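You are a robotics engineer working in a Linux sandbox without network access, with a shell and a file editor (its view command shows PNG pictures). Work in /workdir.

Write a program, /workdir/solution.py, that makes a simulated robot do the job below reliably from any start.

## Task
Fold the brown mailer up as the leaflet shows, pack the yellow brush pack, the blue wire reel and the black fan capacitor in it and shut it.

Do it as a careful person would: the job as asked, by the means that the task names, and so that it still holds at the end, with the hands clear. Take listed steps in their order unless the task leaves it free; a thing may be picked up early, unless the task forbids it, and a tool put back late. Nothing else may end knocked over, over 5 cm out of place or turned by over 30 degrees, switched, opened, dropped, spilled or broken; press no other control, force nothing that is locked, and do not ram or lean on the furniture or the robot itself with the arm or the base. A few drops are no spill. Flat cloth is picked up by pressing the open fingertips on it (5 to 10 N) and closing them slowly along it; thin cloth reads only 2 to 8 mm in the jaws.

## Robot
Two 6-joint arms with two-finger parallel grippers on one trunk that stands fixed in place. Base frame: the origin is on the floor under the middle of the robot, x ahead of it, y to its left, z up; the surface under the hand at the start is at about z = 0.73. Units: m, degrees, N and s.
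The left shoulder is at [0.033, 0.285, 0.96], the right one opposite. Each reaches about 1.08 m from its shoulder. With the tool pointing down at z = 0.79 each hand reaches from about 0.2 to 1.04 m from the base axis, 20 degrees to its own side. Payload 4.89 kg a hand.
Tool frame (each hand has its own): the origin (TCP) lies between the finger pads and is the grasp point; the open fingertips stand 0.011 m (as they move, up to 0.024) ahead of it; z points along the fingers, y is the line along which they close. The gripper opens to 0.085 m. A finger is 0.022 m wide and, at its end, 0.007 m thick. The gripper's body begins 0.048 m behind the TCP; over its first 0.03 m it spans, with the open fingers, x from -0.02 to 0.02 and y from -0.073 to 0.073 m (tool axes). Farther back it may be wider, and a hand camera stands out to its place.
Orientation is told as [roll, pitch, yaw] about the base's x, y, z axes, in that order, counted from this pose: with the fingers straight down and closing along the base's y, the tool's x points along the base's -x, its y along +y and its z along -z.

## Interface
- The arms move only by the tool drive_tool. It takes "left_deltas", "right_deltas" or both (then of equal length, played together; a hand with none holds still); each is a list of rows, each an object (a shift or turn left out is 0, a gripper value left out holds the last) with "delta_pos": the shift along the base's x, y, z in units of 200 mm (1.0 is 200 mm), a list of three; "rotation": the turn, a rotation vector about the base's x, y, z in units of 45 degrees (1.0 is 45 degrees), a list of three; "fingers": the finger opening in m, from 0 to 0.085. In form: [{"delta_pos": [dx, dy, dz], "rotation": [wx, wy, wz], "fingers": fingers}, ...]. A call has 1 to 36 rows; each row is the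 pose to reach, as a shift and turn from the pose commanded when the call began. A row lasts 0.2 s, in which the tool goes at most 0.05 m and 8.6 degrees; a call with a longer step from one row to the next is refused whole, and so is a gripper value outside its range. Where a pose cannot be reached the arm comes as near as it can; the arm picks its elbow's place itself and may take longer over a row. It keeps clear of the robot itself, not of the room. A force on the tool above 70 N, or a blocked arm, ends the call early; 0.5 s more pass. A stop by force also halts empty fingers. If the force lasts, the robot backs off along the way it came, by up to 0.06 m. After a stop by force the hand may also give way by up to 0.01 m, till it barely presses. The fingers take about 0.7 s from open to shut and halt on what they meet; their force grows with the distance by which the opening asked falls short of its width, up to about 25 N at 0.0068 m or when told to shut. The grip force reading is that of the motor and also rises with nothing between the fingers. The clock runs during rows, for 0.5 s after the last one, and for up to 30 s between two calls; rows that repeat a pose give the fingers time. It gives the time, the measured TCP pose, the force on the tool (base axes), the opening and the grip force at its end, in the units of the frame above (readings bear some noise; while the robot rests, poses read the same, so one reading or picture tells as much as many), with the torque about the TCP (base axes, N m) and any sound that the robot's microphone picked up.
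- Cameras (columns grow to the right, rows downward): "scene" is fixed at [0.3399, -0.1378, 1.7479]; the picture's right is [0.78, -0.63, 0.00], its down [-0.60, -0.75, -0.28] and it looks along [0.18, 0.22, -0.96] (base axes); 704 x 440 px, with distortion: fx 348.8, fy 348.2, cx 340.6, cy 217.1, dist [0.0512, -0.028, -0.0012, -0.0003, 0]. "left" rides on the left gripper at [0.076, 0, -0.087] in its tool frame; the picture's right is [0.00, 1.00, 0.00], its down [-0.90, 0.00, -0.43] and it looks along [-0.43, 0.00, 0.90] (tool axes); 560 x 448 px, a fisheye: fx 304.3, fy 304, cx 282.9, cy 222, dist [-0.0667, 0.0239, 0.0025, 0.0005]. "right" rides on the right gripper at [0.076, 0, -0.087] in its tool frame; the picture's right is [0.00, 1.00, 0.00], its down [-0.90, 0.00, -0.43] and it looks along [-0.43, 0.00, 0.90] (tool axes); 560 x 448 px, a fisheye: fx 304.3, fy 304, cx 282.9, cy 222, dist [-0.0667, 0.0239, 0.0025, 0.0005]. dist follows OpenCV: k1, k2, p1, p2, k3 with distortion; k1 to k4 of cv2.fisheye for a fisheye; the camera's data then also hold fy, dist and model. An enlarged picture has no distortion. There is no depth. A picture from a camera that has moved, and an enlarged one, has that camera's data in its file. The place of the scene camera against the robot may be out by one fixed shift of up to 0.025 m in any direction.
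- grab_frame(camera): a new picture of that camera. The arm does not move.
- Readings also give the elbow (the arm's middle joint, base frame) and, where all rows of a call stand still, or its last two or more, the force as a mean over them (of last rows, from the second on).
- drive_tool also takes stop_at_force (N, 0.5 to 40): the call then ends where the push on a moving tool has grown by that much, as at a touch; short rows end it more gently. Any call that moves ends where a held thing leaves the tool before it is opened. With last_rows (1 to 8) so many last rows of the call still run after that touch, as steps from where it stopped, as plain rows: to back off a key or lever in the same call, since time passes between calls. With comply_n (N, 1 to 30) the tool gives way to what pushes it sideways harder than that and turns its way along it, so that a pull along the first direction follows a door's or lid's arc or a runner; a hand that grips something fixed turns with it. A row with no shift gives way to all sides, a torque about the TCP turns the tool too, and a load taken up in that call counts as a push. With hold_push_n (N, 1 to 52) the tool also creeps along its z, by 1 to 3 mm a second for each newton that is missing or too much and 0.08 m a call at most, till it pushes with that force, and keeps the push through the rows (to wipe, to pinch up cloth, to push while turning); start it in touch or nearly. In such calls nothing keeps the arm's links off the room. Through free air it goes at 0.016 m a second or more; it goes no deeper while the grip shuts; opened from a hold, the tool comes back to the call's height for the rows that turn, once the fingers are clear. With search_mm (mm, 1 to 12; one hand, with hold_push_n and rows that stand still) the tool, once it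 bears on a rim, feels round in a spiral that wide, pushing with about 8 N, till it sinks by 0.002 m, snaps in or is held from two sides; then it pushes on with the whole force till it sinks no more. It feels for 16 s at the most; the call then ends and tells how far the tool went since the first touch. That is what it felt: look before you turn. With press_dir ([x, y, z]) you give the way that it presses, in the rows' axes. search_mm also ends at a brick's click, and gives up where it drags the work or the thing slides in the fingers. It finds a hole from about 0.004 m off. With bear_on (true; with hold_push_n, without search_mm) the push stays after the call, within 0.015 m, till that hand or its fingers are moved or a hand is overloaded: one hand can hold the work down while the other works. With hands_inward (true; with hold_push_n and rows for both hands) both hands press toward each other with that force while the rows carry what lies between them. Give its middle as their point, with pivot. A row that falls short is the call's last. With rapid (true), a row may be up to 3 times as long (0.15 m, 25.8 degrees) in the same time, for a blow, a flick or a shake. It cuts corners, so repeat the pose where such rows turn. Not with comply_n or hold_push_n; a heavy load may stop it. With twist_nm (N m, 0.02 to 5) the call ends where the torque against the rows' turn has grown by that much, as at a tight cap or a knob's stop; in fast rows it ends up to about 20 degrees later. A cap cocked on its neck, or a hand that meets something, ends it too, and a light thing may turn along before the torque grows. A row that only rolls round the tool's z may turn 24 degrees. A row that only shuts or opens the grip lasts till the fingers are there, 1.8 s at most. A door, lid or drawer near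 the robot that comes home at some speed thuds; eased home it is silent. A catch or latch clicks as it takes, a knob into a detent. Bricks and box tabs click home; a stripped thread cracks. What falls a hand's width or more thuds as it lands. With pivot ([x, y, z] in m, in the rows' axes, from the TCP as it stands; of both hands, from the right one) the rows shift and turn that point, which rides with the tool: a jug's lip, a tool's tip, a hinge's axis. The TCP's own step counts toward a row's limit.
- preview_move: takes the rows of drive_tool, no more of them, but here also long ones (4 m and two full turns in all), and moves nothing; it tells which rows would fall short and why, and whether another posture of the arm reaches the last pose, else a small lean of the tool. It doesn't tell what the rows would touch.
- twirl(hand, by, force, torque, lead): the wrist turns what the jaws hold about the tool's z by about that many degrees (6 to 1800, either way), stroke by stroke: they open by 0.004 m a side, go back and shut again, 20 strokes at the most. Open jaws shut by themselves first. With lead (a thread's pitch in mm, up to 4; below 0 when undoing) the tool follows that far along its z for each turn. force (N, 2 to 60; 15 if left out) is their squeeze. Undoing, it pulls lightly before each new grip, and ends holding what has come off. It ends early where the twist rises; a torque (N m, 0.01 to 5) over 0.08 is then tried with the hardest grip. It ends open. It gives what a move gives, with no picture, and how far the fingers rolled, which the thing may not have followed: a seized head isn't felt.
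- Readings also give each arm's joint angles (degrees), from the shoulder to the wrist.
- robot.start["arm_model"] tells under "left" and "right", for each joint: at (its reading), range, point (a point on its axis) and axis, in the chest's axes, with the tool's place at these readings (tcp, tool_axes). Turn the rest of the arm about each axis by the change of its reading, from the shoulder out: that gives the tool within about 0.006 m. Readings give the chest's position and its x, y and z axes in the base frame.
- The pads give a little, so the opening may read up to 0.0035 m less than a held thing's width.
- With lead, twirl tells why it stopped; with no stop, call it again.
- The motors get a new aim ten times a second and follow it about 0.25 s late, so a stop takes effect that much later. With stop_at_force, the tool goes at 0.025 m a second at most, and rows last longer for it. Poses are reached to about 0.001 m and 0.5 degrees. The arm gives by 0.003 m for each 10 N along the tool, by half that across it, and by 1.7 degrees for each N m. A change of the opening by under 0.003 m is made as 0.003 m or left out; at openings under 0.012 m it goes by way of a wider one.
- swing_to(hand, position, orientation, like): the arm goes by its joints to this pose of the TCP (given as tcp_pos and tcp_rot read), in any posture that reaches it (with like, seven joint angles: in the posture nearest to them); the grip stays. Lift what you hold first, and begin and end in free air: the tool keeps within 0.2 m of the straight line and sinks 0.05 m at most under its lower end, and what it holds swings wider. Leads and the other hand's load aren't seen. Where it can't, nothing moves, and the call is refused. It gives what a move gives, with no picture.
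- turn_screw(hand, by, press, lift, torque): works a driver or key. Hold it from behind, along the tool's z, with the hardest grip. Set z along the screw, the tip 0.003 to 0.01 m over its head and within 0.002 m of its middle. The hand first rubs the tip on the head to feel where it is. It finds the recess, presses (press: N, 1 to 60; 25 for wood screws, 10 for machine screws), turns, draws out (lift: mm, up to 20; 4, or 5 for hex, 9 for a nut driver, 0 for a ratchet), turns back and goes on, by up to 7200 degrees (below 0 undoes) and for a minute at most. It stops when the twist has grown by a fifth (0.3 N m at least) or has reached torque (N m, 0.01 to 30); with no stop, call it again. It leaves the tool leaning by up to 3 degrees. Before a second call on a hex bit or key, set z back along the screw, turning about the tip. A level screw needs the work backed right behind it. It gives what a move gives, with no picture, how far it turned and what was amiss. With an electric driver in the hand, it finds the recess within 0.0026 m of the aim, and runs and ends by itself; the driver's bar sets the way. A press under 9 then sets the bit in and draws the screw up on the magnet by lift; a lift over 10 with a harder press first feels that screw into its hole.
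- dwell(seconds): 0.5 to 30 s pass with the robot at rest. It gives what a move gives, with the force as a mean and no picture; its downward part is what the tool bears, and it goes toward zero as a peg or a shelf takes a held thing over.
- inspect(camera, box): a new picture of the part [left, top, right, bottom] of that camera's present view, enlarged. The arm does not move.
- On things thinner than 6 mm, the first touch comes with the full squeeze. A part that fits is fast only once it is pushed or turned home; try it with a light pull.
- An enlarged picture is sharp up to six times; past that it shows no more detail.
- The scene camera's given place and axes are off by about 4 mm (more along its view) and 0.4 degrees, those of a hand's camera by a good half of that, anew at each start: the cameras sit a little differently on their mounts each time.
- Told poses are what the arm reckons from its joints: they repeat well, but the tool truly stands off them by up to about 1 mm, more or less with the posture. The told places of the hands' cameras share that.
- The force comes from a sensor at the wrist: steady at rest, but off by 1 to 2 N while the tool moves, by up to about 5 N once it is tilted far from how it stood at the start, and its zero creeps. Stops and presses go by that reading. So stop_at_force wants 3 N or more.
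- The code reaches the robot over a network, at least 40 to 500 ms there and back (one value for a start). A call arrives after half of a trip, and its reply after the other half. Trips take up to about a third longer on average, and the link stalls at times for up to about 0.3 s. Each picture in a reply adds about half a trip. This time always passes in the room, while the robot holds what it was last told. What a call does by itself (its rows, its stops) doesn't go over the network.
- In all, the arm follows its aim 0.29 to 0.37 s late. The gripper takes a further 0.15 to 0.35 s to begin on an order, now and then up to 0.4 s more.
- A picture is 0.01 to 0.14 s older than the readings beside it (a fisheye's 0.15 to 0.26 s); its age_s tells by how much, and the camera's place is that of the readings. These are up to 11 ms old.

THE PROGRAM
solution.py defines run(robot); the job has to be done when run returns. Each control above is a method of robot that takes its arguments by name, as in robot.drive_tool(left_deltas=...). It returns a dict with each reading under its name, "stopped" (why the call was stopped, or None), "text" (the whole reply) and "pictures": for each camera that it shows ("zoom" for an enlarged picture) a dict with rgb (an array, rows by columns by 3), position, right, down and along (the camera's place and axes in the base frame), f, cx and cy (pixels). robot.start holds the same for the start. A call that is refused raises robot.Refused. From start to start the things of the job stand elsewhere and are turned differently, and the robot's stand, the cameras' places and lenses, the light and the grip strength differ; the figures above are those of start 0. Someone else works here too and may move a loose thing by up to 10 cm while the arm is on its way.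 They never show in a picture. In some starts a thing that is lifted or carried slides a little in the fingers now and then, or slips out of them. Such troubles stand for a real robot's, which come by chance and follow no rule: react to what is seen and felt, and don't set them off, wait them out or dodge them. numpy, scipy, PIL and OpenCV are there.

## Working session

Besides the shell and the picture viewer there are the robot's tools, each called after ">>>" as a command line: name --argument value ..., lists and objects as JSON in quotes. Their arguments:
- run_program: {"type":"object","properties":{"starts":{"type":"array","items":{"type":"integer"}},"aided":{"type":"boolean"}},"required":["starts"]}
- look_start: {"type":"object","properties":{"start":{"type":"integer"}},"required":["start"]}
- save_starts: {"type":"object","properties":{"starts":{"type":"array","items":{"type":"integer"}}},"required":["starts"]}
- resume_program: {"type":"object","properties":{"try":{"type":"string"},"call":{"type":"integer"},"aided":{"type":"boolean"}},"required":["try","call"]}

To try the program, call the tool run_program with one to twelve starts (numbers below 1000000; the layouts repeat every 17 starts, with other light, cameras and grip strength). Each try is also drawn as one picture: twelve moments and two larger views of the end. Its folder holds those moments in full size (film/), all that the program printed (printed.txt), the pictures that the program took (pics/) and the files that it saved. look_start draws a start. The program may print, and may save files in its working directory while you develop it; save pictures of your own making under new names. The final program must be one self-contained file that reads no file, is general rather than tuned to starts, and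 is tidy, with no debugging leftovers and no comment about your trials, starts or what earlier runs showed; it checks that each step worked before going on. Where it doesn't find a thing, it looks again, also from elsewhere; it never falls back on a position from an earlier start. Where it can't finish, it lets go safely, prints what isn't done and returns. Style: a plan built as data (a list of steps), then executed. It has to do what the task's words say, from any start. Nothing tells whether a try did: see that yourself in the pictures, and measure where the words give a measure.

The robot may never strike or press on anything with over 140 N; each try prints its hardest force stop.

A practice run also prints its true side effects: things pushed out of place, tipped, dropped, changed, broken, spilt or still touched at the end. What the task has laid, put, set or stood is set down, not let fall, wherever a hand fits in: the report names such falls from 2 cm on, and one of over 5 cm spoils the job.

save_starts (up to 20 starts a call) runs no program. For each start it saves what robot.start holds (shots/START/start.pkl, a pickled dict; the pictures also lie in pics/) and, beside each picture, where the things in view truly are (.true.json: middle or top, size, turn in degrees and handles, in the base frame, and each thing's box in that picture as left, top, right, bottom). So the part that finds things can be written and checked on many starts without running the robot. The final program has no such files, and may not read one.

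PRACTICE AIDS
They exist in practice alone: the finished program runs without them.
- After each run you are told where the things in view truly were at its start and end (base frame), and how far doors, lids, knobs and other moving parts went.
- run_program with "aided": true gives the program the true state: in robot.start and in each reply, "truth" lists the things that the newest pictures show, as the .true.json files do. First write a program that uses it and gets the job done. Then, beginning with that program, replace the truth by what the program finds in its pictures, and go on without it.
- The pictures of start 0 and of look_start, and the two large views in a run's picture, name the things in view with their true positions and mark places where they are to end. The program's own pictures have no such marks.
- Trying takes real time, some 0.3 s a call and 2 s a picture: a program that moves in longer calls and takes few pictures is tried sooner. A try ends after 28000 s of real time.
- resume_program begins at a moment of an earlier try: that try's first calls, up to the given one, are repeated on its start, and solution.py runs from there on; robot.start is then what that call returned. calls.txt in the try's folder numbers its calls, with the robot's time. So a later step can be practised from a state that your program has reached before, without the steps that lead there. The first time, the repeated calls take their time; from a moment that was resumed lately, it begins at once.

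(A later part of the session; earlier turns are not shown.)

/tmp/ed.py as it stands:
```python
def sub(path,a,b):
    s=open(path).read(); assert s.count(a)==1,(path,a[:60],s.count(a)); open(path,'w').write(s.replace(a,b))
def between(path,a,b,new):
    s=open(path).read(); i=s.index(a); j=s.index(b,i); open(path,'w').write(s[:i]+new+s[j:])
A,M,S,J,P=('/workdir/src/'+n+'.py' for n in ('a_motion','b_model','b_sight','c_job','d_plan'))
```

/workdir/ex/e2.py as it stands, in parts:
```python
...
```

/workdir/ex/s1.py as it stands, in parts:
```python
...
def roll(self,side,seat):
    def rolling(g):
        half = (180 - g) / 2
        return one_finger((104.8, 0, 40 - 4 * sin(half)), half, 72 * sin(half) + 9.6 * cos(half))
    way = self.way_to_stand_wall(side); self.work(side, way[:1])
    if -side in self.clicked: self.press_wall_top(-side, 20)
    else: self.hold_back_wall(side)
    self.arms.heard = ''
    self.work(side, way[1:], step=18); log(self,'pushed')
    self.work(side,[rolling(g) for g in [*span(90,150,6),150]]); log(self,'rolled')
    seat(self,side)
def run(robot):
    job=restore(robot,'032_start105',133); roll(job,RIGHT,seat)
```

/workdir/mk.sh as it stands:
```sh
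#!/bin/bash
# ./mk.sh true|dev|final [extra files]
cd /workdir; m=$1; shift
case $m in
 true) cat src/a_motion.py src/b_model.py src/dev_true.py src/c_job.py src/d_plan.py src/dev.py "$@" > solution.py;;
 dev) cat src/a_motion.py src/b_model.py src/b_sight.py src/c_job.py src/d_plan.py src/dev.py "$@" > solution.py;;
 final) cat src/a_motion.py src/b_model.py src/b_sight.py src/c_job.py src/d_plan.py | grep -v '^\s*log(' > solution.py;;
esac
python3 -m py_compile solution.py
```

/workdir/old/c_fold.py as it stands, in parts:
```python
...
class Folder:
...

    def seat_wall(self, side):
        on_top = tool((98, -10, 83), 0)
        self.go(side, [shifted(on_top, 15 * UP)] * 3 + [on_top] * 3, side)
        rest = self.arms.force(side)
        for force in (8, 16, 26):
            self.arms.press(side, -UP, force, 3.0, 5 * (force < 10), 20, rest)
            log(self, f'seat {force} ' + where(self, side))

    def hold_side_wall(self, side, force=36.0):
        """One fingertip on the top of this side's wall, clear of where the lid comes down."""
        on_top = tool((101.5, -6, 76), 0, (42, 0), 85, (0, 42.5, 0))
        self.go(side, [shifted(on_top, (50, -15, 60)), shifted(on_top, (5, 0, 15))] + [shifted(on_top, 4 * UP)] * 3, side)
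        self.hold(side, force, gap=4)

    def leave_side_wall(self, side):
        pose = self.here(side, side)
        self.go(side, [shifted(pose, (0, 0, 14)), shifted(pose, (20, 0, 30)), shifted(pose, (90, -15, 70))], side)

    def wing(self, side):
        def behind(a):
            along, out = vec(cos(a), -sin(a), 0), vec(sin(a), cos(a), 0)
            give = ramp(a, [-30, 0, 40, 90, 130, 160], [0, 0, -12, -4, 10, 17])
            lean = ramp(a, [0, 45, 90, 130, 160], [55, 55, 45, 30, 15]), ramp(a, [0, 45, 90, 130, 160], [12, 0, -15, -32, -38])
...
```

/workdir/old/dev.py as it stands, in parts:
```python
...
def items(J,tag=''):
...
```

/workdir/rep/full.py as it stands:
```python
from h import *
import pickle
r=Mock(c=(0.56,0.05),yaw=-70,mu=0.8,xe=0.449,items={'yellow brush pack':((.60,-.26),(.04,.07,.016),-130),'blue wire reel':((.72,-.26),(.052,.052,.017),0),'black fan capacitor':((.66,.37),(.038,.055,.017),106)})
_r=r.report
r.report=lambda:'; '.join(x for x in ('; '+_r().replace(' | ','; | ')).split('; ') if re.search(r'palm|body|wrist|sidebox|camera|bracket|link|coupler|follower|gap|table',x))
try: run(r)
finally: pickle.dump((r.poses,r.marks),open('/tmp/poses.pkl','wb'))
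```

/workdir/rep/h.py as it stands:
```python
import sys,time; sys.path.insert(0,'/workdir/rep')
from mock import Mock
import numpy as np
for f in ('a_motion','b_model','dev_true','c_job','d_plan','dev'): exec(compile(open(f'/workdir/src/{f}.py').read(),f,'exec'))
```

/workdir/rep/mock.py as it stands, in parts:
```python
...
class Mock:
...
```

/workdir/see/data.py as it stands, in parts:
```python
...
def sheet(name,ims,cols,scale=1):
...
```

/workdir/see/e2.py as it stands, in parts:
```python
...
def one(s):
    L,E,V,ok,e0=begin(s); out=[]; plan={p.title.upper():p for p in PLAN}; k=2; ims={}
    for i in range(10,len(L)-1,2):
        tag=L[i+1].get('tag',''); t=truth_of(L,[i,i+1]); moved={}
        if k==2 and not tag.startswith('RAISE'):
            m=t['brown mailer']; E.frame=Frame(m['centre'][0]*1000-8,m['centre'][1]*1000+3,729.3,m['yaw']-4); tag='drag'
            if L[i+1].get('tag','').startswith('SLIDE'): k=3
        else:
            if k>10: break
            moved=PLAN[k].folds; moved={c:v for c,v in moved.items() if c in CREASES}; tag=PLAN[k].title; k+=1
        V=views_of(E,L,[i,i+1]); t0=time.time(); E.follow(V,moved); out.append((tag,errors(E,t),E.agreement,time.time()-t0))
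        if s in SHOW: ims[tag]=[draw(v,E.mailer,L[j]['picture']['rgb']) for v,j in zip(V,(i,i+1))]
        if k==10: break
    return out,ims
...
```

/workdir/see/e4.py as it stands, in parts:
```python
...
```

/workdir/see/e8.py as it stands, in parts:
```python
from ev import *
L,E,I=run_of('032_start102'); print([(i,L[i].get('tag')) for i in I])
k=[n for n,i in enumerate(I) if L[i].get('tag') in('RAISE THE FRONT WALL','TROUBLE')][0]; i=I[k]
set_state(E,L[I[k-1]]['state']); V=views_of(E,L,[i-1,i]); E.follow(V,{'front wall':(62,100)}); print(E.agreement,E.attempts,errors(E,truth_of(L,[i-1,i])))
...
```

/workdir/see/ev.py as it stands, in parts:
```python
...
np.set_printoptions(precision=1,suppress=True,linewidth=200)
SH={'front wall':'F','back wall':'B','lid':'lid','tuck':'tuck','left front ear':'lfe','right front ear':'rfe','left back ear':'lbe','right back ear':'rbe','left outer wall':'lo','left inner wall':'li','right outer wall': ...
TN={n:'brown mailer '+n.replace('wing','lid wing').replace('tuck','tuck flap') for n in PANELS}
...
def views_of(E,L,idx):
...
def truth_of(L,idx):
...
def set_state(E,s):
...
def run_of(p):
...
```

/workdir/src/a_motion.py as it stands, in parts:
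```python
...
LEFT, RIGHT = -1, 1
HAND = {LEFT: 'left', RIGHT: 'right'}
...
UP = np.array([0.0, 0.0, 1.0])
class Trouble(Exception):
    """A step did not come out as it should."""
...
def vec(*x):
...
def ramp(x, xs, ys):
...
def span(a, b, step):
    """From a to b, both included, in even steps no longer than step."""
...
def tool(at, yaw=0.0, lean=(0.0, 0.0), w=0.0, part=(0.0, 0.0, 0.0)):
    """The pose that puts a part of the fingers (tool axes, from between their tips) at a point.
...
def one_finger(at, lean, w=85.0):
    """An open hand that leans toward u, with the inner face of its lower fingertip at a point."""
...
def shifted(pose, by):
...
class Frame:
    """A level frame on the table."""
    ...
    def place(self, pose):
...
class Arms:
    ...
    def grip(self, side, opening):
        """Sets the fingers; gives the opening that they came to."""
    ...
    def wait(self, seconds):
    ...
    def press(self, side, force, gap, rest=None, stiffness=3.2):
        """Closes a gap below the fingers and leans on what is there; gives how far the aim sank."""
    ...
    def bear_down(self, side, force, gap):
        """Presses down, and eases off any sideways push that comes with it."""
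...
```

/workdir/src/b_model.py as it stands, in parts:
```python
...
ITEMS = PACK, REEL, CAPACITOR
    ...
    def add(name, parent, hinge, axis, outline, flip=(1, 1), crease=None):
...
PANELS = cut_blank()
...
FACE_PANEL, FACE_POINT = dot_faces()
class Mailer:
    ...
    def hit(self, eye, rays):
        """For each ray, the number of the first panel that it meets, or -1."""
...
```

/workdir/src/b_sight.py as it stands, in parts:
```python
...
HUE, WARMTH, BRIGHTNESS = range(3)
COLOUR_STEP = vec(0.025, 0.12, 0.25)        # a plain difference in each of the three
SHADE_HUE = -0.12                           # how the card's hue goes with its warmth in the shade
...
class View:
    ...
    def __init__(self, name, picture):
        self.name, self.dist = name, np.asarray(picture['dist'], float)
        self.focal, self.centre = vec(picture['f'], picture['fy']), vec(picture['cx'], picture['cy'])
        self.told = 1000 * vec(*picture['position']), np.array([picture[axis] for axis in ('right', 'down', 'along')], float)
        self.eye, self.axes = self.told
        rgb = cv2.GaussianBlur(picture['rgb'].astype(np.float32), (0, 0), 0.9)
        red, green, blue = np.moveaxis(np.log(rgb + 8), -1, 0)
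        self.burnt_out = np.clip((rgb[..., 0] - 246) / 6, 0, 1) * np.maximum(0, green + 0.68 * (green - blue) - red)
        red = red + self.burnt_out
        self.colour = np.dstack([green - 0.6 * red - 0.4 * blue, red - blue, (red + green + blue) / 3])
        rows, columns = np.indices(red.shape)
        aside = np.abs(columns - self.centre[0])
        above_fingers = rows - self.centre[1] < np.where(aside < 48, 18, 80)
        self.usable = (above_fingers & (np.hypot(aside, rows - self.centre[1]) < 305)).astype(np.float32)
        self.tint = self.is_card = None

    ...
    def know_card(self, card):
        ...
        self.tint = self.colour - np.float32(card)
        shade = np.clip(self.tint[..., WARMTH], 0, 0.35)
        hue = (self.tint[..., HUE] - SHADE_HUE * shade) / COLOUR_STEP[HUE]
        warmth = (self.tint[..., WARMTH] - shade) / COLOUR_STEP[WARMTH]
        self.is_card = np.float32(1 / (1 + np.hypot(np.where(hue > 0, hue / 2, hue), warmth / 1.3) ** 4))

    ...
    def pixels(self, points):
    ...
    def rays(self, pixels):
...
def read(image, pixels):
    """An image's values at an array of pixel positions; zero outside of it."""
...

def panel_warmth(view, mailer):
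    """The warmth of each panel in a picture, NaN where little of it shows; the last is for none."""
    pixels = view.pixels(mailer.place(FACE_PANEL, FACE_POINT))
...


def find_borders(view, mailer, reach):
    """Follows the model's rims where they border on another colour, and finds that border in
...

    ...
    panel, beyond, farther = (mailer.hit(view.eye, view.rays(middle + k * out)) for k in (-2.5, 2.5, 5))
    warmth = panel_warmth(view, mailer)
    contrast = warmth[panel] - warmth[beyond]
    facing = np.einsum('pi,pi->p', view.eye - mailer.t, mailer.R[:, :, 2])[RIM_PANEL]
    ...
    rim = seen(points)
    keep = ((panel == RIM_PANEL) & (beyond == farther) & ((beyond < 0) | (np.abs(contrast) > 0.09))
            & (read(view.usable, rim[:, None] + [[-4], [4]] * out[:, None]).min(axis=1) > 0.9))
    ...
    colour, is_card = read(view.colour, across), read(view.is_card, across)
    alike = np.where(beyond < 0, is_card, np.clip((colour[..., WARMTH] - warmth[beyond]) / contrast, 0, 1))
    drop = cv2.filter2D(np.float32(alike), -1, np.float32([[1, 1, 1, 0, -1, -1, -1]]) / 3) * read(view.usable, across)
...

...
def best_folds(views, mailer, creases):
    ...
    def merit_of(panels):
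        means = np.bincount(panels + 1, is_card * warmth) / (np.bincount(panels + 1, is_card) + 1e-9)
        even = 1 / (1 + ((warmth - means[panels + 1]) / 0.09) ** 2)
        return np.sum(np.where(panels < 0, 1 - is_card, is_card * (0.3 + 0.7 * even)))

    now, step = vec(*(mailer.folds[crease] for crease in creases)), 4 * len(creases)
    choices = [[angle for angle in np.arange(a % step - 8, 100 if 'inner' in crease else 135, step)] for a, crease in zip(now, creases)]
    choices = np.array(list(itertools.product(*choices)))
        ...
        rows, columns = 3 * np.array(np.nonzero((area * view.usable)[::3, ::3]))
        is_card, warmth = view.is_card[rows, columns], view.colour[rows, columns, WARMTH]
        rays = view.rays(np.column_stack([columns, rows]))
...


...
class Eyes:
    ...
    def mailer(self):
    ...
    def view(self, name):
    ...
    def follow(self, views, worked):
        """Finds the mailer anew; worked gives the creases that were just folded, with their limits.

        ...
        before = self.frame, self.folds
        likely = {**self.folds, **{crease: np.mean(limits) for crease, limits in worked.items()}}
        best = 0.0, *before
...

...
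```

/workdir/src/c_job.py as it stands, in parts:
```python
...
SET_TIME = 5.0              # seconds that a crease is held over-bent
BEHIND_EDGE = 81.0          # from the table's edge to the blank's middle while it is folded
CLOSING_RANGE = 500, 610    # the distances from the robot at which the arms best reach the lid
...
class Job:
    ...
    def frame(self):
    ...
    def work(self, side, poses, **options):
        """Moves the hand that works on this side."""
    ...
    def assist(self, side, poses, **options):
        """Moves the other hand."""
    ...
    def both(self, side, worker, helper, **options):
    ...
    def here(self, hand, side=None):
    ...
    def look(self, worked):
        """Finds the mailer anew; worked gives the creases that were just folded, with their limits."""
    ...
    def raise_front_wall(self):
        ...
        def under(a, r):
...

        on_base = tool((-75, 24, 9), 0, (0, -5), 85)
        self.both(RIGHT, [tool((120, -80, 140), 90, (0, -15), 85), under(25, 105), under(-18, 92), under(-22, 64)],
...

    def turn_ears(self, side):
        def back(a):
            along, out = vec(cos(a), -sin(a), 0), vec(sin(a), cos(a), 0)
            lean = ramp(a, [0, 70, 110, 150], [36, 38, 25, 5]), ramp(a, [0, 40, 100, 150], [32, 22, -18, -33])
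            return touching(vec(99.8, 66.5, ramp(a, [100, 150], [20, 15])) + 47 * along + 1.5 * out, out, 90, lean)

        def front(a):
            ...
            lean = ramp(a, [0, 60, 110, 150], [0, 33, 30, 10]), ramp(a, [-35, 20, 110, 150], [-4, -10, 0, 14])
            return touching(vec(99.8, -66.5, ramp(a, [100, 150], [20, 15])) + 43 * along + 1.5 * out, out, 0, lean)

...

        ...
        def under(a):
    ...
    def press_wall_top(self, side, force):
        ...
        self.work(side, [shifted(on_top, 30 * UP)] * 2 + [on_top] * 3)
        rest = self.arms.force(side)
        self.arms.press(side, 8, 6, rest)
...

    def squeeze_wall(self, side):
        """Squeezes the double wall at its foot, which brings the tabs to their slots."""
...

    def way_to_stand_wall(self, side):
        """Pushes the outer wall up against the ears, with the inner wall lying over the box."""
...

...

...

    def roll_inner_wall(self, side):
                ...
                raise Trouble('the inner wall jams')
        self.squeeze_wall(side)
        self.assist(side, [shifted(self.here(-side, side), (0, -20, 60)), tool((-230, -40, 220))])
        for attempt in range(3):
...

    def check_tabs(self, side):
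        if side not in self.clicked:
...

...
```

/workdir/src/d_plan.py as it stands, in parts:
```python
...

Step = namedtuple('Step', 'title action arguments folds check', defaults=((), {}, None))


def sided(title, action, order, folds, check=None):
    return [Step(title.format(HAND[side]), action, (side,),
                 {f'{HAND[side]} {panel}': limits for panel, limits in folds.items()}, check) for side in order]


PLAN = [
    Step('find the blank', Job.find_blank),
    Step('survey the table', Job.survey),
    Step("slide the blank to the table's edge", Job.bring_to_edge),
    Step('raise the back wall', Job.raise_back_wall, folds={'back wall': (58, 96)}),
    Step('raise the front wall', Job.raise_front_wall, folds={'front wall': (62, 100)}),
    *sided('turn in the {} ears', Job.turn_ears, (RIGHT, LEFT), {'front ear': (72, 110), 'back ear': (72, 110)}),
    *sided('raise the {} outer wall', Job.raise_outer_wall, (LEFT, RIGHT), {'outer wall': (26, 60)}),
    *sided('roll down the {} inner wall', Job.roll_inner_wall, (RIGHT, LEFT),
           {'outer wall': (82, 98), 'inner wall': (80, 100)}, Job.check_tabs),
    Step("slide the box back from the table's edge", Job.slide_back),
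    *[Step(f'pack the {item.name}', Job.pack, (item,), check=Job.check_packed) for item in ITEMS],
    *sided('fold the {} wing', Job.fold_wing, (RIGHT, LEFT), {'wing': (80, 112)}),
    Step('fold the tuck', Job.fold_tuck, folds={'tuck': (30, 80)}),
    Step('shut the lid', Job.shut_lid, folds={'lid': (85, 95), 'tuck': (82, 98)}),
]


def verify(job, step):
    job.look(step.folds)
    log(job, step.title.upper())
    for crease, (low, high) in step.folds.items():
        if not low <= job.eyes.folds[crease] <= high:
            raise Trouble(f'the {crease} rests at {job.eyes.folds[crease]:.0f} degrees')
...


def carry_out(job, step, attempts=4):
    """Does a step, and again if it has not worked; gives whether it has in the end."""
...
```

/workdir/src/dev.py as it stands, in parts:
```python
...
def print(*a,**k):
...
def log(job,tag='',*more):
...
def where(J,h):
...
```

View /workdir/m1.png

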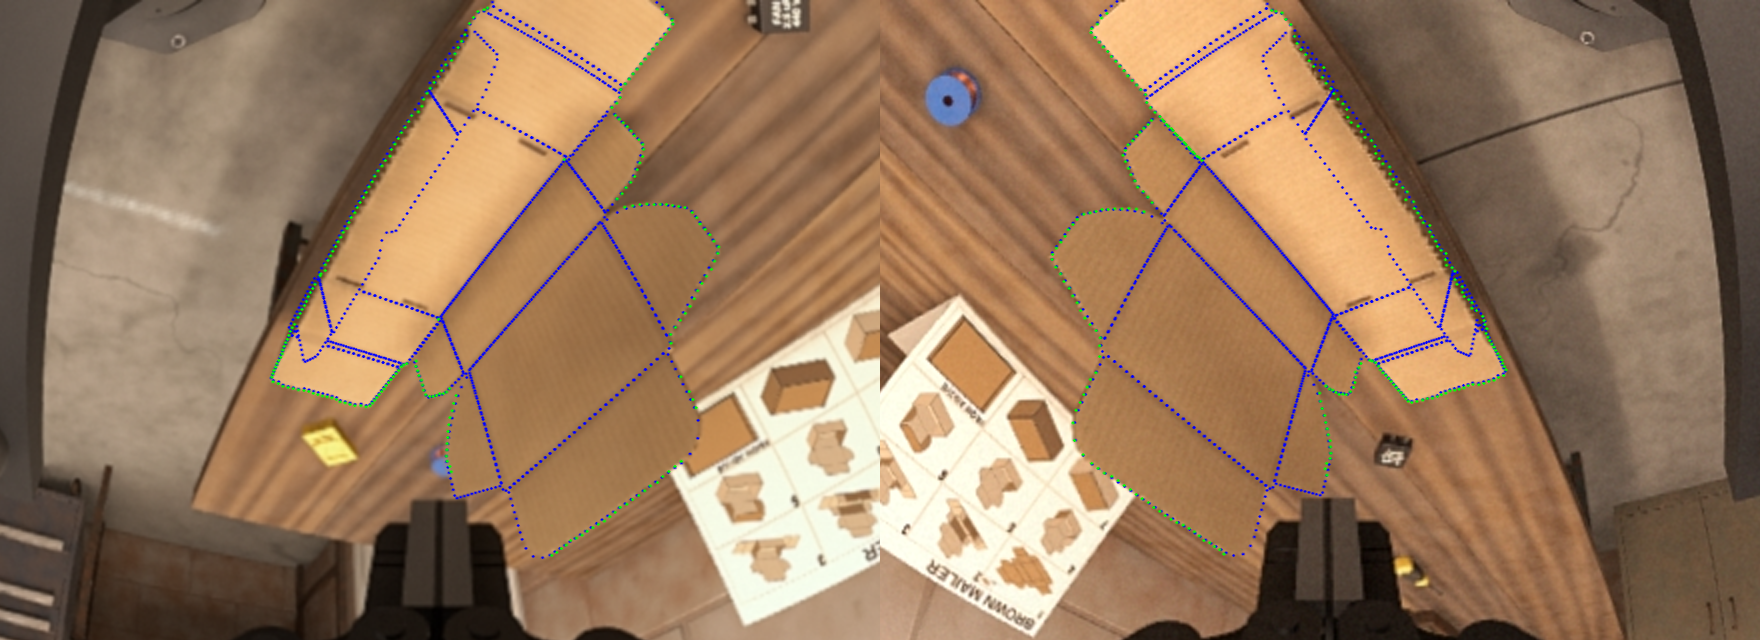

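```bash
cd /workdir/see; cat > e9.py <<'E'
from ev import *
np.set_printoptions(precision=2)
ims=[]
for r,tag in (('032_start102','RAISE THE FRONT WALL'),('032_start105','RAISE THE RIGHT OUTER WALL'),('032_start103','TURN IN THE LEFT EARS'),('032_start104','RAISE THE FRONT WALL')):
    L,E,I=run_of(r); i=[i for i in I if L[i].get('tag')==tag][0]; set_state(E,L[i]['state']); V=views_of(E,L,[i-1,i]); t=truth_of(L,[i-1,i]); E.folds['front wall']=81
    v=V[1]; k=list(PANELS).index('front wall'); pts=np.array([(u,-100,0) for u in range(-80,81,10)],float); px=v.pixels(E.mailer.place(np.full(len(pts),k),pts))
    print(r,np.median(read(v.tint,px),0),np.median(read(v.is_card,px)))
    k=list(PANELS).index('lid'); pts[:,1]=200; px=v.pixels(E.mailer.place(np.full(len(pts),k),pts)); print('  lid',np.median(read(v.tint,px),0))
    ims+=[cv2.resize(a[:260,200:460],None,fx=1.7,fy=1.7) for a in (L[i]['picture']['rgb'],np.uint8(255*v.is_card[...,None].repeat(3,2)))]
sheet('/workdir/m1.png',ims,4)
E
python3 e9.py
```

```text
032_start102 [-0.04  0.11 -0.89] 0.3464452
  lid [-0.01  0.08 -0.32]Traceback (most recent call last):
  File "/workdir/see/e9.py", line 5, in <module>
    L,E,I=run_of(r); i=[i for i in I if L[i].get('tag')==tag][0]; set_state(E,L[i]['state']); V=views_of(E,L,[i-1,i]); t=truth_of(L,[i-1,i]); E.folds['front wall']=81
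                       ~~~~~~~~~~~~~~~~~~~~~~~~~~~~~~~~~~~~~~^^^
IndexError: list index out of range
```

View /workdir/m1.png

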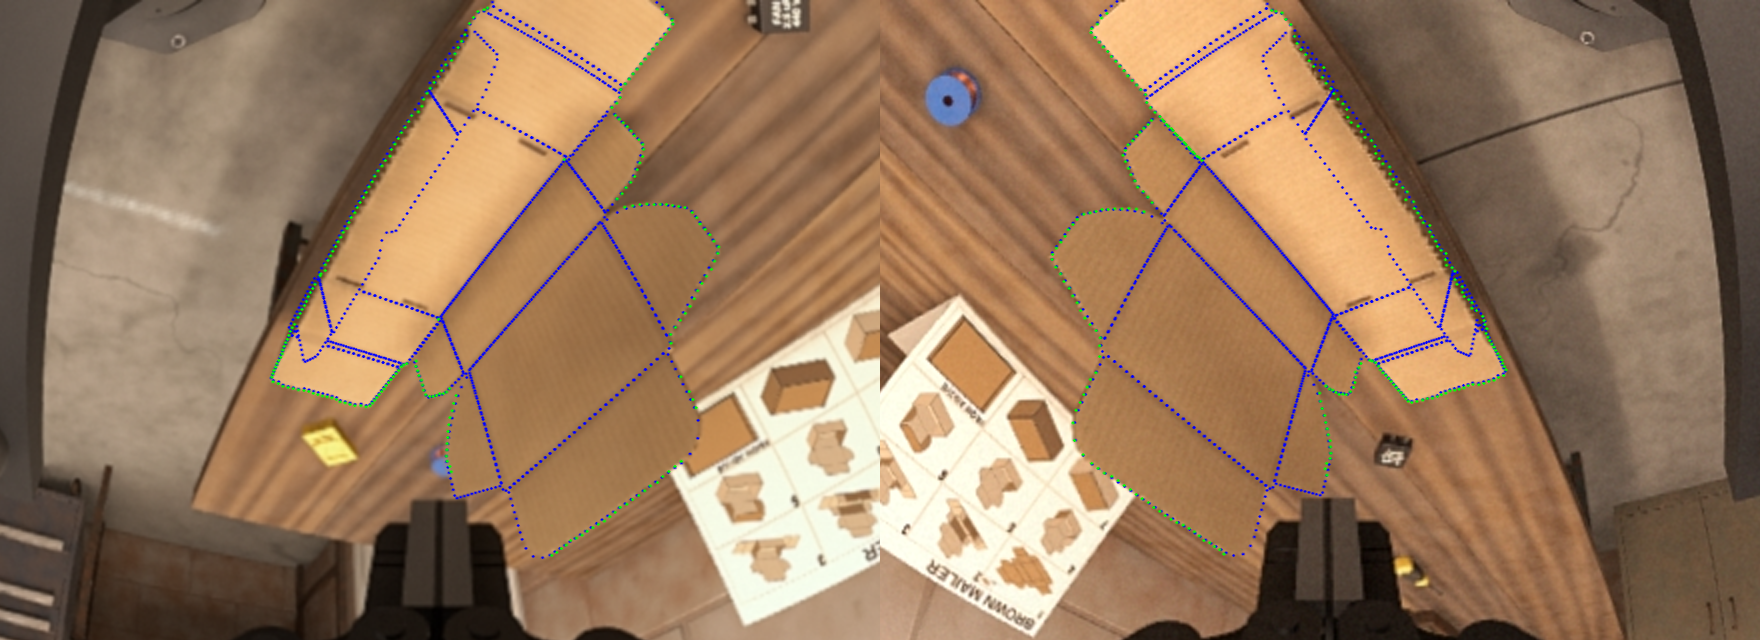

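```bash
cd /workdir && python3 - <<'E'
exec(open('/tmp/ed.py').read())
# plan: (least, usual)
between(P,"PLAN = [","def verify",'''PLAN = [
    Step('find the blank', Job.find_blank),
    Step('survey the table', Job.survey),
    Step("slide the blank to the table's edge", Job.bring_to_edge),
    Step('raise the back wall', Job.raise_back_wall, folds={'back wall': Rest(76, 58)}),
    Step('raise the front wall', Job.raise_front_wall, folds={'front wall': Rest(86, 66)}),
    *sided('turn in the {} ears', Job.turn_ears, (RIGHT, LEFT), {'front ear': Rest(90, 72), 'back ear': Rest(90, 72)}),
    *sided('raise the {} outer wall', Job.raise_outer_wall, (LEFT, RIGHT), {'outer wall': Rest(41, 26)}),
    *sided('roll down the {} inner wall', Job.roll_inner_wall, (RIGHT, LEFT),
           {'outer wall': Rest(90, 80), 'inner wall': Rest(90, 78)}, Job.check_tabs),
    Step("slide the box back from the table's edge", Job.slide_back),
    *[Step(f'pack the {item.name}', Job.pack, (item,), check=Job.check_packed) for item in ITEMS],
    *sided('fold the {} wing', Job.fold_wing, (RIGHT, LEFT), {'wing': Rest(89, 78)}),
    Step('fold the tuck', Job.fold_tuck, folds={'tuck': Rest(49, 30)}),
    Step('shut the lid', Job.shut_lid, folds={'lid': Rest(90, 84), 'tuck': Rest(90, 75)}),
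]


''')
sub(P,"defaults=((), {}, None))\n","defaults=((), {}, None))\nRest = namedtuple('Rest', 'usual least')\n")
sub(P,"{f'{HAND[side]} {panel}': limits for panel, limits in","{f'{HAND[side]} {panel}': rest for panel, rest in")
sub(P,"job.look(step.folds)","job.look({crease: rest.usual for crease, rest in step.folds.items()})")
sub(P,"""    for crease, (low, high) in step.folds.items():
        if not low <= job.eyes.folds[crease] <= high:""","""    for crease, rest in step.folds.items():
        if job.eyes.folds[crease] < rest.least:""")
sub(S,"likely = {**self.folds, **{crease: np.mean(limits) for crease, limits in worked.items()}}","likely = {**self.folds, **worked}")
sub(S,"worked gives the creases that were just folded, with their limits.","worked gives the likely angles of the creases that were just folded.")
sub(J,"worked gives the creases that were just folded, with their limits.","worked gives the likely angles of the creases that were just folded.")
sub(S,"100 if 'inner' in crease else 135","97 if 'wall' in crease else 112")
E
cd see; sed -i 's/moved={c:v for c,v in moved.items() if c in CREASES}/moved={c:(80 if c[0]=="f" else v.usual) for c,v in moved.items()}/' e2.py; sed -i "s/(84,96)/90/g" e4.py; python3 e2.py | cut -c1-220
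cp ../src/b_sight.py /tmp/b_sight_warm.py
python3 - <<'E'
exec(open('/tmp/ed.py').read())
sub(S,"        rows, columns = np.indices(red.shape)","        self.shade = self.colour[..., WARMTH] - 0.15 * self.colour[..., BRIGHTNESS]\n        rows, columns = np.indices(red.shape)")
between(S,"def panel_warmth","def find_borders",'''def panel_shades(view, mailer):
    """The shade of each panel in a picture, NaN where little of it shows; the last is for none."""
    pixels = view.pixels(mailer.place(FACE_PANEL, FACE_POINT))
    shows = (mailer.hit(view.eye, view.rays(pixels)) == FACE_PANEL) & (read(view.usable * view.is_card, pixels) > 0.25)
    shade = read(view.shade, pixels)
    groups = [shade[shows & (FACE_PANEL == number)] for number in range(len(PANELS) + 1)]
    return np.array([np.median(group) if len(group) > 3 else np.nan for group in groups])


''')
sub(S,"""    warmth = panel_warmth(view, mailer)
    contrast = warmth[panel] - warmth[beyond]""","""    shades = panel_shades(view, mailer)
    contrast = shades[panel] - shades[beyond]""")
sub(S,"(np.abs(contrast) > 0.09)","(np.abs(contrast) > 0.11)")
sub(S,"np.clip((colour[..., WARMTH] - warmth[beyond]) / contrast, 0, 1)","np.clip((read(view.shade, across) - shades[beyond]) / contrast, 0, 1)")
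sub(S,"""is_card * warmth) / (np.bincount(panels + 1, is_card) + 1e-9)
        even = 1 / (1 + ((warmth - means[panels + 1]) / 0.09) ** 2)""","""is_card * shade) / (np.bincount(panels + 1, is_card) + 1e-9)
        even = 1 / (1 + ((shade - means[panels + 1]) / 0.12) ** 2)""")
sub(S,"is_card, warmth = view.is_card[rows, columns], view.colour[rows, columns, WARMTH]","is_card, shade = view.is_card[rows, columns], view.shade[rows, columns]")
sub(S,"""        shade = np.clip(self.tint[..., WARMTH], 0, 0.35)
        hue = (self.tint[..., HUE] - SHADE_HUE * shade) / COLOUR_STEP[HUE]
        warmth = (self.tint[..., WARMTH] - shade) / COLOUR_STEP[WARMTH]""","""        shaded = np.clip(self.tint[..., WARMTH], 0, 0.35)
        hue = (self.tint[..., HUE] - SHADE_HUE * shaded) / COLOUR_STEP[HUE]
        warmth = (self.tint[..., WARMTH] - shaded) / COLOUR_STEP[WARMTH]""")
E
echo; python3 e2.py | cut -c1-220
```

```text
drag agree 0.83..0.99 0.1s
     x -1.7..1.3 y -1.3..1.0 yaw -0.7..0.6
raise the back wall agree 0.82..0.98 0.2s
     x -1.5..0.9 y -1.4..1.0 yaw -0.6..0.5 lid 0.2..2.1
raise the front wall agree 0.67..0.88 4.0s
     x -2.5..0.5 y -1.1..1.1 yaw -0.6..0.6 F -1.1..4.6 lid 0.3..3.9 tuck -2.0..-1.3 lbe 1.0..5.1 ro 0.0..4.0 lw -4.0..0.0
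turn in the right ears agree 0.86..0.96 0.3s
     x -1.4..1.1 y -1.1..1.0 yaw -0.5..0.3 F -1.4..1.6 lid -0.4..1.9 tuck -2.0..-1.3 rfe -1.3..1.9 lbe 1.0..5.0 rbe -0.3..2.3 ro 0.0..4.0 lw -4.0..0.0
turn in the left ears agree 0.87..0.96 0.3s
     x -1.7..1.2 y -1.1..1.1 yaw -0.6..0.6 lid -1.1..2.1 tuck -1.9..-1.2 lfe 0.2..2.9 rfe -0.3..2.2 lbe -0.0..2.2 rbe -0.3..2.3 ro 0.0..4.0 lw -4.0..0.0
raise the left outer wall agree 0.85..0.94 0.1s
     x -1.9..0.7 y -2.0..0.4 yaw -0.6..0.5 lid -1.0..2.4 tuck -1.9..-1.2 rfe -0.3..2.4 rbe 0.8..3.7 lo 1.4..2.6 lw -4.0..0.0
raise the right outer wall agree 0.86..0.93 0.2s
     x -2.4..0.4 y -1.1..1.5 yaw -0.2..0.5 lid -0.9..1.8 tuck -1.9..-1.2 rfe -0.4..1.8 lbe -0.1..1.6 rbe 0.5..1.6 lw -4.0..0.0
roll down the right inner wall agree 0.09..0.93 4.3s
     x -2.4..140.0 y -1.7..73.0 yaw -60.1..0.3 B -16.5..-15.8 lid -0.5..3.3 tuck -5.8..-1.1 lfe -0.4..2.4 rfe -2.4..2.8 lbe 0.3..16.3 li -4.8..-0.5 ro -47.1..-1.3 ri -89.8..2.4 lw -4.0..0.0

drag agree 0.83..0.99 0.1s
     x -1.7..1.3 y -1.3..1.0 yaw -0.7..0.6
raise the back wall agree 0.82..0.98 0.2s
     x -1.8..0.7 y -1.5..1.0 yaw -0.6..0.5 lid 0.2..2.3
raise the front wall agree 0.67..0.89 4.4s
     x -2.5..0.6 y -1.1..1.1 yaw -0.5..0.6 F -0.8..5.9 lid 0.4..3.8 tuck -2.4..-1.3 lbe 1.0..5.1 ro 0.0..4.0 lw -4.0..0.0
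turn in the right ears agree 0.87..0.96 0.3s
     x -1.4..1.7 y -1.0..1.0 yaw -0.5..0.3 F -1.7..1.6 lid -0.7..2.8 tuck -2.4..-1.3 rfe -1.1..1.9 lbe 1.0..5.0 rbe -0.6..2.3 ro 0.0..4.0 lw -4.0..0.0
turn in the left ears agree 0.89..0.96 0.3s
     x -1.5..1.3 y -1.1..1.2 yaw -0.6..0.6 F -1.5..1.3 lid -1.0..2.0 tuck -2.3..-1.2 lfe 0.3..2.7 rfe 0.0..2.1 lbe -0.1..2.4 rbe -0.6..2.3 ro 0.0..4.0 lw -4.0..0.0
raise the left outer wall agree 0.87..0.93 0.2s
     x -1.9..0.7 y -2.0..0.3 yaw -0.5..0.5 lid -1.0..2.3 tuck -2.3..-1.2 rfe 0.1..2.2 rbe 0.3..2.4 lo 1.4..2.5 lw -4.0..0.0
raise the right outer wall agree 0.85..0.93 0.2s
     x -2.4..0.3 y -1.1..1.5 yaw -0.2..0.5 lid -0.6..1.9 tuck -2.3..-1.2 rfe -0.4..1.8 lbe -0.1..1.6 rbe 0.5..1.7 ri -5.3..-1.3 lw -4.0..0.0
roll down the right inner wall agree 0.09..0.92 4.5s
     x -2.4..140.0 y -1.6..73.0 yaw -60.1..0.3 B -16.5..-15.8 lid -0.4..4.1 tuck -5.1..-1.1 lfe 0.1..2.2 rfe -2.2..3.5 lbe 0.2..16.3 li -4.8..-0.5 ro -47.1..-2.0 ri -89.8..7.3 lw -4.0..0.0
```

```bash
cd /workdir && python3 - <<'E'
exec(open('/tmp/ed.py').read())
between(J,"        on_base = tool((-75, 24, 9)","    def turn_ears",'''        first = self.eyes.folds['front wall'] - 25
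        if first < 0:
            first, way = -22, [tool((120, -80, 140), 90, (0, -15), 85), under(25, 105), under(-18, 92), under(-22, 64)]
        else:
            way = [shifted(under(first, 63), (0, -25, z)) for z in (120, 40, 0)]
        on_base = tool((-75, 26, 9), 0, (0, -5), 85)
        self.both(RIGHT, way, [tool((-90, -30, 150), 0, (0, -5), 85), tool((-75, 0, 80), 0, (0, -5), 85)] + [on_base] * 3)
        self.arms.bear_down(LEFT, 35, 6)
        self.work(RIGHT, [under(a, ramp(a, [20, 80], [63, 56])) for a in span(first, 155, 9)])
        log(self, 'front wall over')
        self.arms.wait(SET_TIME)
        self.work(RIGHT, [under(a, 58) for a in span(155, 75, 12)] + [shifted(under(75, 58), (u, 0, 90)) for u in (0, 90)])
        self.assist(RIGHT, [shifted(self.here(LEFT, RIGHT), by) for by in ((0, -20, 90), (-60, -30, 150))])

''')
sub(J,"vec(99.8, -66.5, ramp","vec(99.8, -65.5, ramp")
between(J,"    def squeeze_wall(","    def way_to_stand_wall",'''    def seat_wall(self, side):
        """Holds the double wall together at its foot, and presses its top with the palm till the tabs click."""
        def astride(z, w):
            return tool((100, 0, z), 0, (0, -16), w)

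        self.work(side, [one_finger((105.5, 0, z), ramp(z, [22, 39], [0, 15]), ramp(z, [22, 39], [32, 29])) for z in span(39, 22, 6)])
        self.work(side, [astride(18, w) for w in (24, 24, 18, 18, 12, 12, 12)])
        log(self, 'astride ' + where(self, side))
        if self.arms.opening(side) > 16:
            raise Trouble('the inner wall does not come down')
        rest, self.arms.heard = self.arms.force(side), ''
        for force, opening, gap in (12, 12, 7), (24, 12, 0), (34, 0, 0), (48, 0, 0):
            self.arms.grip(side, opening)
            self.arms.press(side, force, gap, rest)
            log(self, f'palm {force} ' + where(self, side))
            if 'click' in self.arms.heard:
                self.clicked.add(side)
                break
        loose = 30 if side in self.clicked else 55
        self.work(side, [astride(14, loose)] * 5 + [astride(105, loose)])

''')
sub(J,"        self.arms.heard = ''\n        self.work(side, way[1:]","        self.work(side, way[1:]")
between(J,"        self.squeeze_wall(side)\n        self.assist","    def check_tabs",'''        self.seat_wall(side)
        self.assist(side, [shifted(self.here(-side, side), (0, -20, 60)), tool((-230, -40, 220))])
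        if side in self.clicked:
            self.press_wall_top(side, 28)
            log(self, 'seated ' + where(self, side))
            self.work(side, [shifted(self.here(side), 30 * UP)])

''')
sub(J,"rest, self.arms.heard = self.arms.force(side), ''","rest = self.arms.force(side)")
sub(J,"        self.work(side, way[1:], step=18)","        self.arms.heard = ''\n        self.work(side, way[1:], step=18)")
E
cd rep && timeout 560 python3 full.py 2>&1 | grep -v '^\s*$' | cut -c1-170 | grep -v '^ *| gap [0-9]*$' | sed -n '/RAISE THE BACK/,/SLIDE THE BOX/p'
```

```text
86 #55 RAISE THE BACK WALL: B=77 lid=1 lbe=-1 rbe=-1 | 532 51 -89  
95 #58 front wall over: F=150 B=74 lfe=-36 rfe=-36 | 532 51 -89 L[0 1 35] R[0 -5 12] 
107 #64 RAISE THE FRONT WALL: F=90 B=72 lfe=-16 rfe=-16 | 532 51 -89  
116 #67 back ear over: F=88 B=76 rbe=154 | 531 56 -89 L[-9 2 28] 
       r back ear / r followerA 3; r lid wing / r sidebox 2; r couplerA / r front ear 1; front wall / r couplerA 13; | gap 100
131 #70 front ear over: F=90 B=73 rfe=152 rbe=92 | 531 55 -89 L[-7 0 29] 
       front wall / r couplerA 0; r front ear / r linkB 1; r front ear / r linkA 1; r followerA / r front ear 2; | gap 100
142 #75 TURN IN THE RIGHT EARS: F=85 rfe=91 | 531 55 -89  
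       r followerA / r front ear 1; | gap 100
152 #78 back ear over: F=88 B=78 lbe=155 | 530 52 -88 R[9 1 28] 
       l back ear / l followerB 2; front wall / l couplerB 13; | gap 100
167 #81 front ear over: F=91 B=75 lfe=155 lbe=92 | 532 53 -89 R[5 1 28] 
       front wall / l couplerB 0; l front ear / l linkA 1; l front ear / l linkB 2; l followerB / l front ear 3; l couplerB / l front ear 2; | gap 100
177 #86 TURN IN THE LEFT EARS: F=85 lfe=93 | 532 53 -89  
       l followerB / l front ear 1; | gap 100
183 #89 tilted tip[ 40.  -42.7  81.4] w2.8: F=90 B=72 | 536 53 -89  
191 #93 outer wall up: B=70 lo=90 lt=8 li=7 | 533 53 -89 R[0 1 11] 
198 #98 RAISE THE LEFT OUTER WALL: lo=46 lt=1 li=1 | 532 53 -89  
205 #101 tilted tip[-40.  -42.7  81.4] w2.8:  | 536 53 -89  
213 #106 outer wall up: lo=44 ro=90 rt=8 ri=7 | 533 53 -88 L[1 1 13] 
221 #111 RAISE THE RIGHT OUTER WALL: ro=46 rt=1 ri=1 | 532 53 -89  
229 #116 back wall held 21 2.2: B=86 | 532 53 -89 L[0 -3 11] 
235 #117 pushed: B=88 lbe=99 lo=42 ro=90 rt=69 ri=10 | 533 57 -90 L[0 -2 9] R[1 0 4] 
       r followerA / r inner wall 0; | gap 100
237 #118 rolled: rt=99 ri=15 | 533 57 -90 L[0 -2 9] R[0 0 7] 
239 #119 rolled: lbe=95 rbe=90 ri=48 | 533 55 -90 L[0 -2 9] R[-2 0 6] 
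242 #121 astride tip[99.6  0.1 17.9] w12.1: rt=90 ri=90 | 533 55 -90 L[0 -2 9] 
    ! sound: click
245 #124 palm 12 tip[99.6 -0.4  7.8] w12.1:  | 534 55 -90 L[0 -2 9] R[-1 -1 11] 
       r palm / r wall top 11; | gap 100
254 #129 seated tip[98.3 -9.9 75.6] w0.0: B=85 lbe=92 | 534 55 -90 R[0 0 27] 
       r palm / r wall top 4; | gap 83
258 #133 ROLL DOWN THE RIGHT INNER WALL:  | 534 55 -90  
271 #138 pushed: lo=91 lt=71 li=9 | 534 55 -90 L[-3 0 3] R[0 0 19] 
       l followerB / l inner wall 0; | gap 100
273 #139 rolled: lt=93 li=19 | 534 55 -90 L[-2 0 7] R[0 1 19] 
275 #140 rolled: lbe=89 lt=95 li=51 | 534 55 -90 L[0 0 5] R[0 1 19] 
278 #142 astride tip[-100.    0.   18.] w12.0: lfe=90 lt=90 li=90 | 534 55 -90 R[0 1 19] 
    ! sound: click
281 #145 palm 12 tip[-100.    -0.5    7.8] w12.0:  | 534 55 -90 L[0 -1 11] R[0 1 19] 
       l palm / l wall top 12; | gap 95
288 #150 seated tip[-98.2 -10.   75.6] w0.0:  | 534 55 -90 L[1 0 27] 
       l palm / l wall top 4; | gap 74
292 #154 ROLL DOWN THE LEFT INNER WALL:  | 534 55 -90  
302 #161 SLIDE THE BOX BACK FROM THE TABLE'S EDGE:  | 574 55 -90  
```

```bash
cd /workdir && sed -n 76,90p rep/mock.py | cut -c1-260; grep -h "front wall over\|RAISE THE FRONT" runs/03[012]*/log.txt | cut -c1-110 | head -12
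```

```text
            for f in 'AB': d.joint(h+f+'y').qpos=0.0425; d.joint(h+f+'z').qpos=0.011
        s.hg={h:[i for i,n in enumerate(s.gn) if n.startswith(h+' ') and n not in P] for h in s.H}
        s.play(s.cmd,s.cmd,0.5); s.start=s.reply()
    def crease(s,dt):
        th=np.degrees(s.d.qpos[s.qi]); s.big=np.maximum(s.big,np.abs(th)); x=np.minimum(1,(s.big-15)/40)
        e0=15+0.4*(s.big-15)+8.5*x; held=np.abs(th-s.th0)>e0-np.minimum(10,s.big/9)*s.creep-3
        s.creep=np.where(held,s.creep+(1-s.creep)*dt/2.5,s.creep)*np.exp(-np.maximum(0,th-getattr(s,'thp',th))*held/15); s.thp=th
        e=e0-np.minimum(10,s.big/9)*s.creep*x; s.th0=np.clip(s.th0,th-e,th+e)
        k=s.L*(1.5-0.55*x)/np.radians(e0); s.m.jnt_stiffness[s.ji]=k; s.m.qpos_spring[s.qi]=np.radians(s.th0); s.m.dof_frictionloss[s.vi]=k*np.radians(1+7.5*x)
        for n in s.H:
            I=[s.names.index(n+q) for q in(' outer wall',' wall top',' inner wall')]
            if not s.latched[n] and abs(th[I[0]]-90)<5 and th[I].sum()>267: s.latched[n]=True; s.sound='click'
            if s.latched[n]: s.m.qpos_spring[s.qi[I]]=np.pi/2; s.m.jnt_stiffness[s.ji[I]]=6
    def force(s,h): return s.R(h)@(s.d.qpos[s.sq[h]:s.sq[h]+3]*np.array([3000,1700,3200]))
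    def R(s,h): return s.d.body(h).xmat.reshape(3,3).copy()
188 #103 front wall over: F=138 B=77 lfe=-6 rfe=-6 | 468 2 -87 L[-1 2 28] R[0 -4 6] 
202 #109 RAISE THE FRONT WALL: F=81 lfe=-1 rfe=-1 | 467 2 -87  
132 #72 front wall over: F=138 B=76 lfe=-5 rfe=-5 | 628 0 -91 L[0 1 29] R[1 -4 6] 
148 #78 RAISE THE FRONT WALL: F=80 lfe=-1 rfe=-1 | 626 1 -91  
122 #71 front wall over: F=138 B=76 lfe=-6 rfe=-6 | 588 52 -89 L[1 0 31] R[1 -4 7] 
136 #77 RAISE THE FRONT WALL: F=80 lfe=-1 rfe=-1 | 587 52 -89  
241 #112 front wall over: F=139 B=77 lfe=-6 rfe=-6 | 422 1 -89 L[0 0 30] R[3 -6 5] 
256 #118 RAISE THE FRONT WALL: F=81 lfe=-1 rfe=-1 | 422 1 -89  
160 #88 front wall over: F=138 B=76 lfe=-5 rfe=-5 | 581 3 -90 L[0 0 31] R[1 -3 5] 
176 #94 RAISE THE FRONT WALL: F=80 lfe=-1 rfe=-1 | 579 3 -90  
141 #77 front wall over: F=139 B=76 lfe=-7 rfe=-6 | 421 68 -88 L[-1 1 32] R[0 -6 7] 
155 #83 RAISE THE FRONT WALL: F=81 lfe=-1 rfe=-1 | 420 68 -88  
```

```bash
cd /workdir && sed -i 's/span(first, 155, 9)/span(first, 150, 9)/; s/span(155, 75, 12)/span(150, 75, 12)/' src/c_job.py && cd rep && cat > t15.py <<'E'
from h import *
r=Mock(c=(0.53,0.0),yaw=-90,mu=0.8,xe=0.449,folds={'back wall':135})
_r=r.report
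job=Job(r); log(job,'job'); job.eyes.xe=449; job.eyes.frame=Frame(530,0,729.4,-90); job.look({})
for st in PLAN[4:7]: carry_out(job,st)
E
sed -n 62,75p mock.py | cut -c1-220; timeout 500 python3 t15.py 2>&1 | grep -v '^\s*$' | cut -c1-200 | grep -v '^ *| gap [0-9]*$'
```

```text
    def __init__(s,c=(0.53,0.0),yaw=-90,items={},mu=0.65,angles={},folds={},xe=0.445):
        s.m=m=mujoco.MjModel.from_xml_string(xml(items,mu,xe)); s.d=d=mujoco.MjData(m); s.items=items; s.xe=xe*1000
        d.qpos[:3]=[c[0],c[1],TZ+0.0015]; d.qpos[3:7]=[np.cos(np.radians(yaw/2)),0,0,np.sin(np.radians(yaw/2))]
        s.names=[n for n in P if n!='base']; J=[m.joint(n) for n in s.names]
        s.ji=np.array([j.id for j in J]); s.qi=np.array([j.qposadr[0] for j in J]); s.vi=np.array([j.dofadr[0] for j in J])
        s.L=np.array([P[n][4] for n in s.names])/1000; s.th0=np.zeros(16); s.big=np.full(16,15.); s.creep=np.zeros(16); s.latched={'left':False,'right':False}
        for n,a in folds.items():
            i=s.names.index(n); s.big[i]=a; s.creep[i]=1; s.th0[i]=0.6*(a-15)+min(10,a/9)-8.5*min(1,(a-15)/40); d.qpos[s.qi[i]]=np.radians(angles.get(n,s.th0[i]+8))
        for n,a in angles.items(): d.qpos[s.qi[s.names.index(n)]]=np.radians(a)
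        s.H=('left','right'); s.cmd={'left':(np.array([0.5,0.25,1.0]),R0),'right':(np.array([0.5,-0.25,1.0]),R0)}
        s.w={h:0.085 for h in s.H}; s.wnow=dict(s.w); s.cq={h:m.joint(h+'c').qposadr[0] for h in s.H}; s.cv={h:m.joint(h+'c').dofadr[0] for h in s.H}
        s.sq={h:m.joint(h+'s0').qposadr[0] for h in s.H}; s.ai={h:m.actuator(h+'Ay').id for h in s.H}; s.fq={h:m.joint(h+'Ay').qposadr[0] for h in s.H}
        s.gn=[m.geom(i).name for i in range(m.ngeom)]; s.touch={}; s.frames=[]; s.calls=0; s.minhh=1; s.poses=[]; s.marks=[]; s.sound=None
        for h in s.H:
12 #6 front wall over: F=142 B=74 lfe=-11 rfe=-11 | 530 0 -90 L[0 1 35] R[0 -11 19] 
       base / l padB 9; l outer wall / l padA 9; front wall / r padA 11; l front ear / l outer wall 11; r front ear / r outer wall 11; base / l front ear 160; base / r front ear 161 | gap 63
25 #12 RAISE THE FRONT WALL: F=85 lfe=-1 rfe=-1 | 530 0 -90  
       base / l front ear 156; base / r front ear 158; base / l padB 9; front wall / r padA 11; l front ear / l outer wall 3; r front ear / r outer wall 3; l outer wall / l padA 9 | gap 62
34 #15 back ear over: F=83 B=81 rbe=156 | 529 0 -90 L[0 0 28] 
       base / l padB 3; l inner wall / l padA 4; l outer wall / l padB 2; r back ear / r followerA 2; r back ear / r padA 5; r back ear / r outer wall 5; r lid wing / r sidebox 2; r back ear / r padwA
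49 #18 front ear over: F=87 B=76 rfe=155 rbe=93 | 529 0 -90 L[0 0 28] 
       base / l padB 2; r back ear / r padB 1; l outer wall / l padB 2; l inner wall / l padA 4; r front ear / r linkA 1; r front ear / r padwA 3; r front ear / r outer wall 1; r front ear / r padA 2;
59 #23 TURN IN THE RIGHT EARS: F=81 rfe=93 | 529 0 -90  
       base / l padB 2; r front ear / r padwA 2; l outer wall / l padB 2; l inner wall / l padA 4; r followerA / r front ear 1 | gap 100
69 #26 back ear over: B=82 lbe=156 | 529 0 -90 R[0 0 28] 
       r outer wall / r padA 4; r outer wall / r padB 4; l back ear / l followerB 2; l back ear / l padB 2; l back ear / l padwB 2; l back ear / l padwA 2; l back ear / l padA 2 | gap 100
84 #29 front ear over: F=87 B=76 lfe=155 lbe=93 | 530 0 -90 R[0 0 28] 
       l back ear / l padA 1; r outer wall / r padA 4; r outer wall / r padB 4; l front ear / l linkB 3; base / r front ear 2; l front ear / l padwB 3; l front ear / l padB 2; l followerB / l front ea
94 #34 TURN IN THE LEFT EARS: F=81 B=74 lfe=93 | 530 0 -90  
       l front ear / l padwB 2; r outer wall / r padA 4; r outer wall / r padB 4; l front ear / l padB 1; l followerB / l front ear 1 | gap 100
```

```bash
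cd /workdir && python3 - <<'E'
exec(open('/tmp/ed.py').read())
sub(J,"span(first, 150, 9)","span(first, FRONT_BEND, 9)")
sub(J,"""        self.arms.wait(SET_TIME)
        self.work(RIGHT, [under(a, 58) for a in span(150, 75, 12)]""","""        self.arms.wait(2 * SET_TIME)
        log(self, 'held')
        self.work(RIGHT, [under(a, 58) for a in span(FRONT_BEND, 75, 12)]""")
sub(J,"BEHIND_EDGE = 81.0 ","FRONT_BEND = 150.0\nBEHIND_EDGE = 81.0 ")
sub(J,"ramp(a, [0, 40, 100, 150], [32, 22, -18, -33])","ramp(a, [0, 40, 100, 150], [32, 22, -17, -30])")
E
cat > ex/v1.py <<'E'
_survey=Job.raise_front_wall
def _rf(job):
    global FRONT_BEND
    FRONT_BEND=149 if job.frame.origin[0]>460 and job.frame.origin[0]<560 else 154
    _survey(job)
PLAN[4]=PLAN[4]._replace(action=_rf)
_co=carry_out
def carry_out(job,step): return _co(job,step,2)
E
./mk.sh dev ex/v1.py
```

```text
(no output)
```

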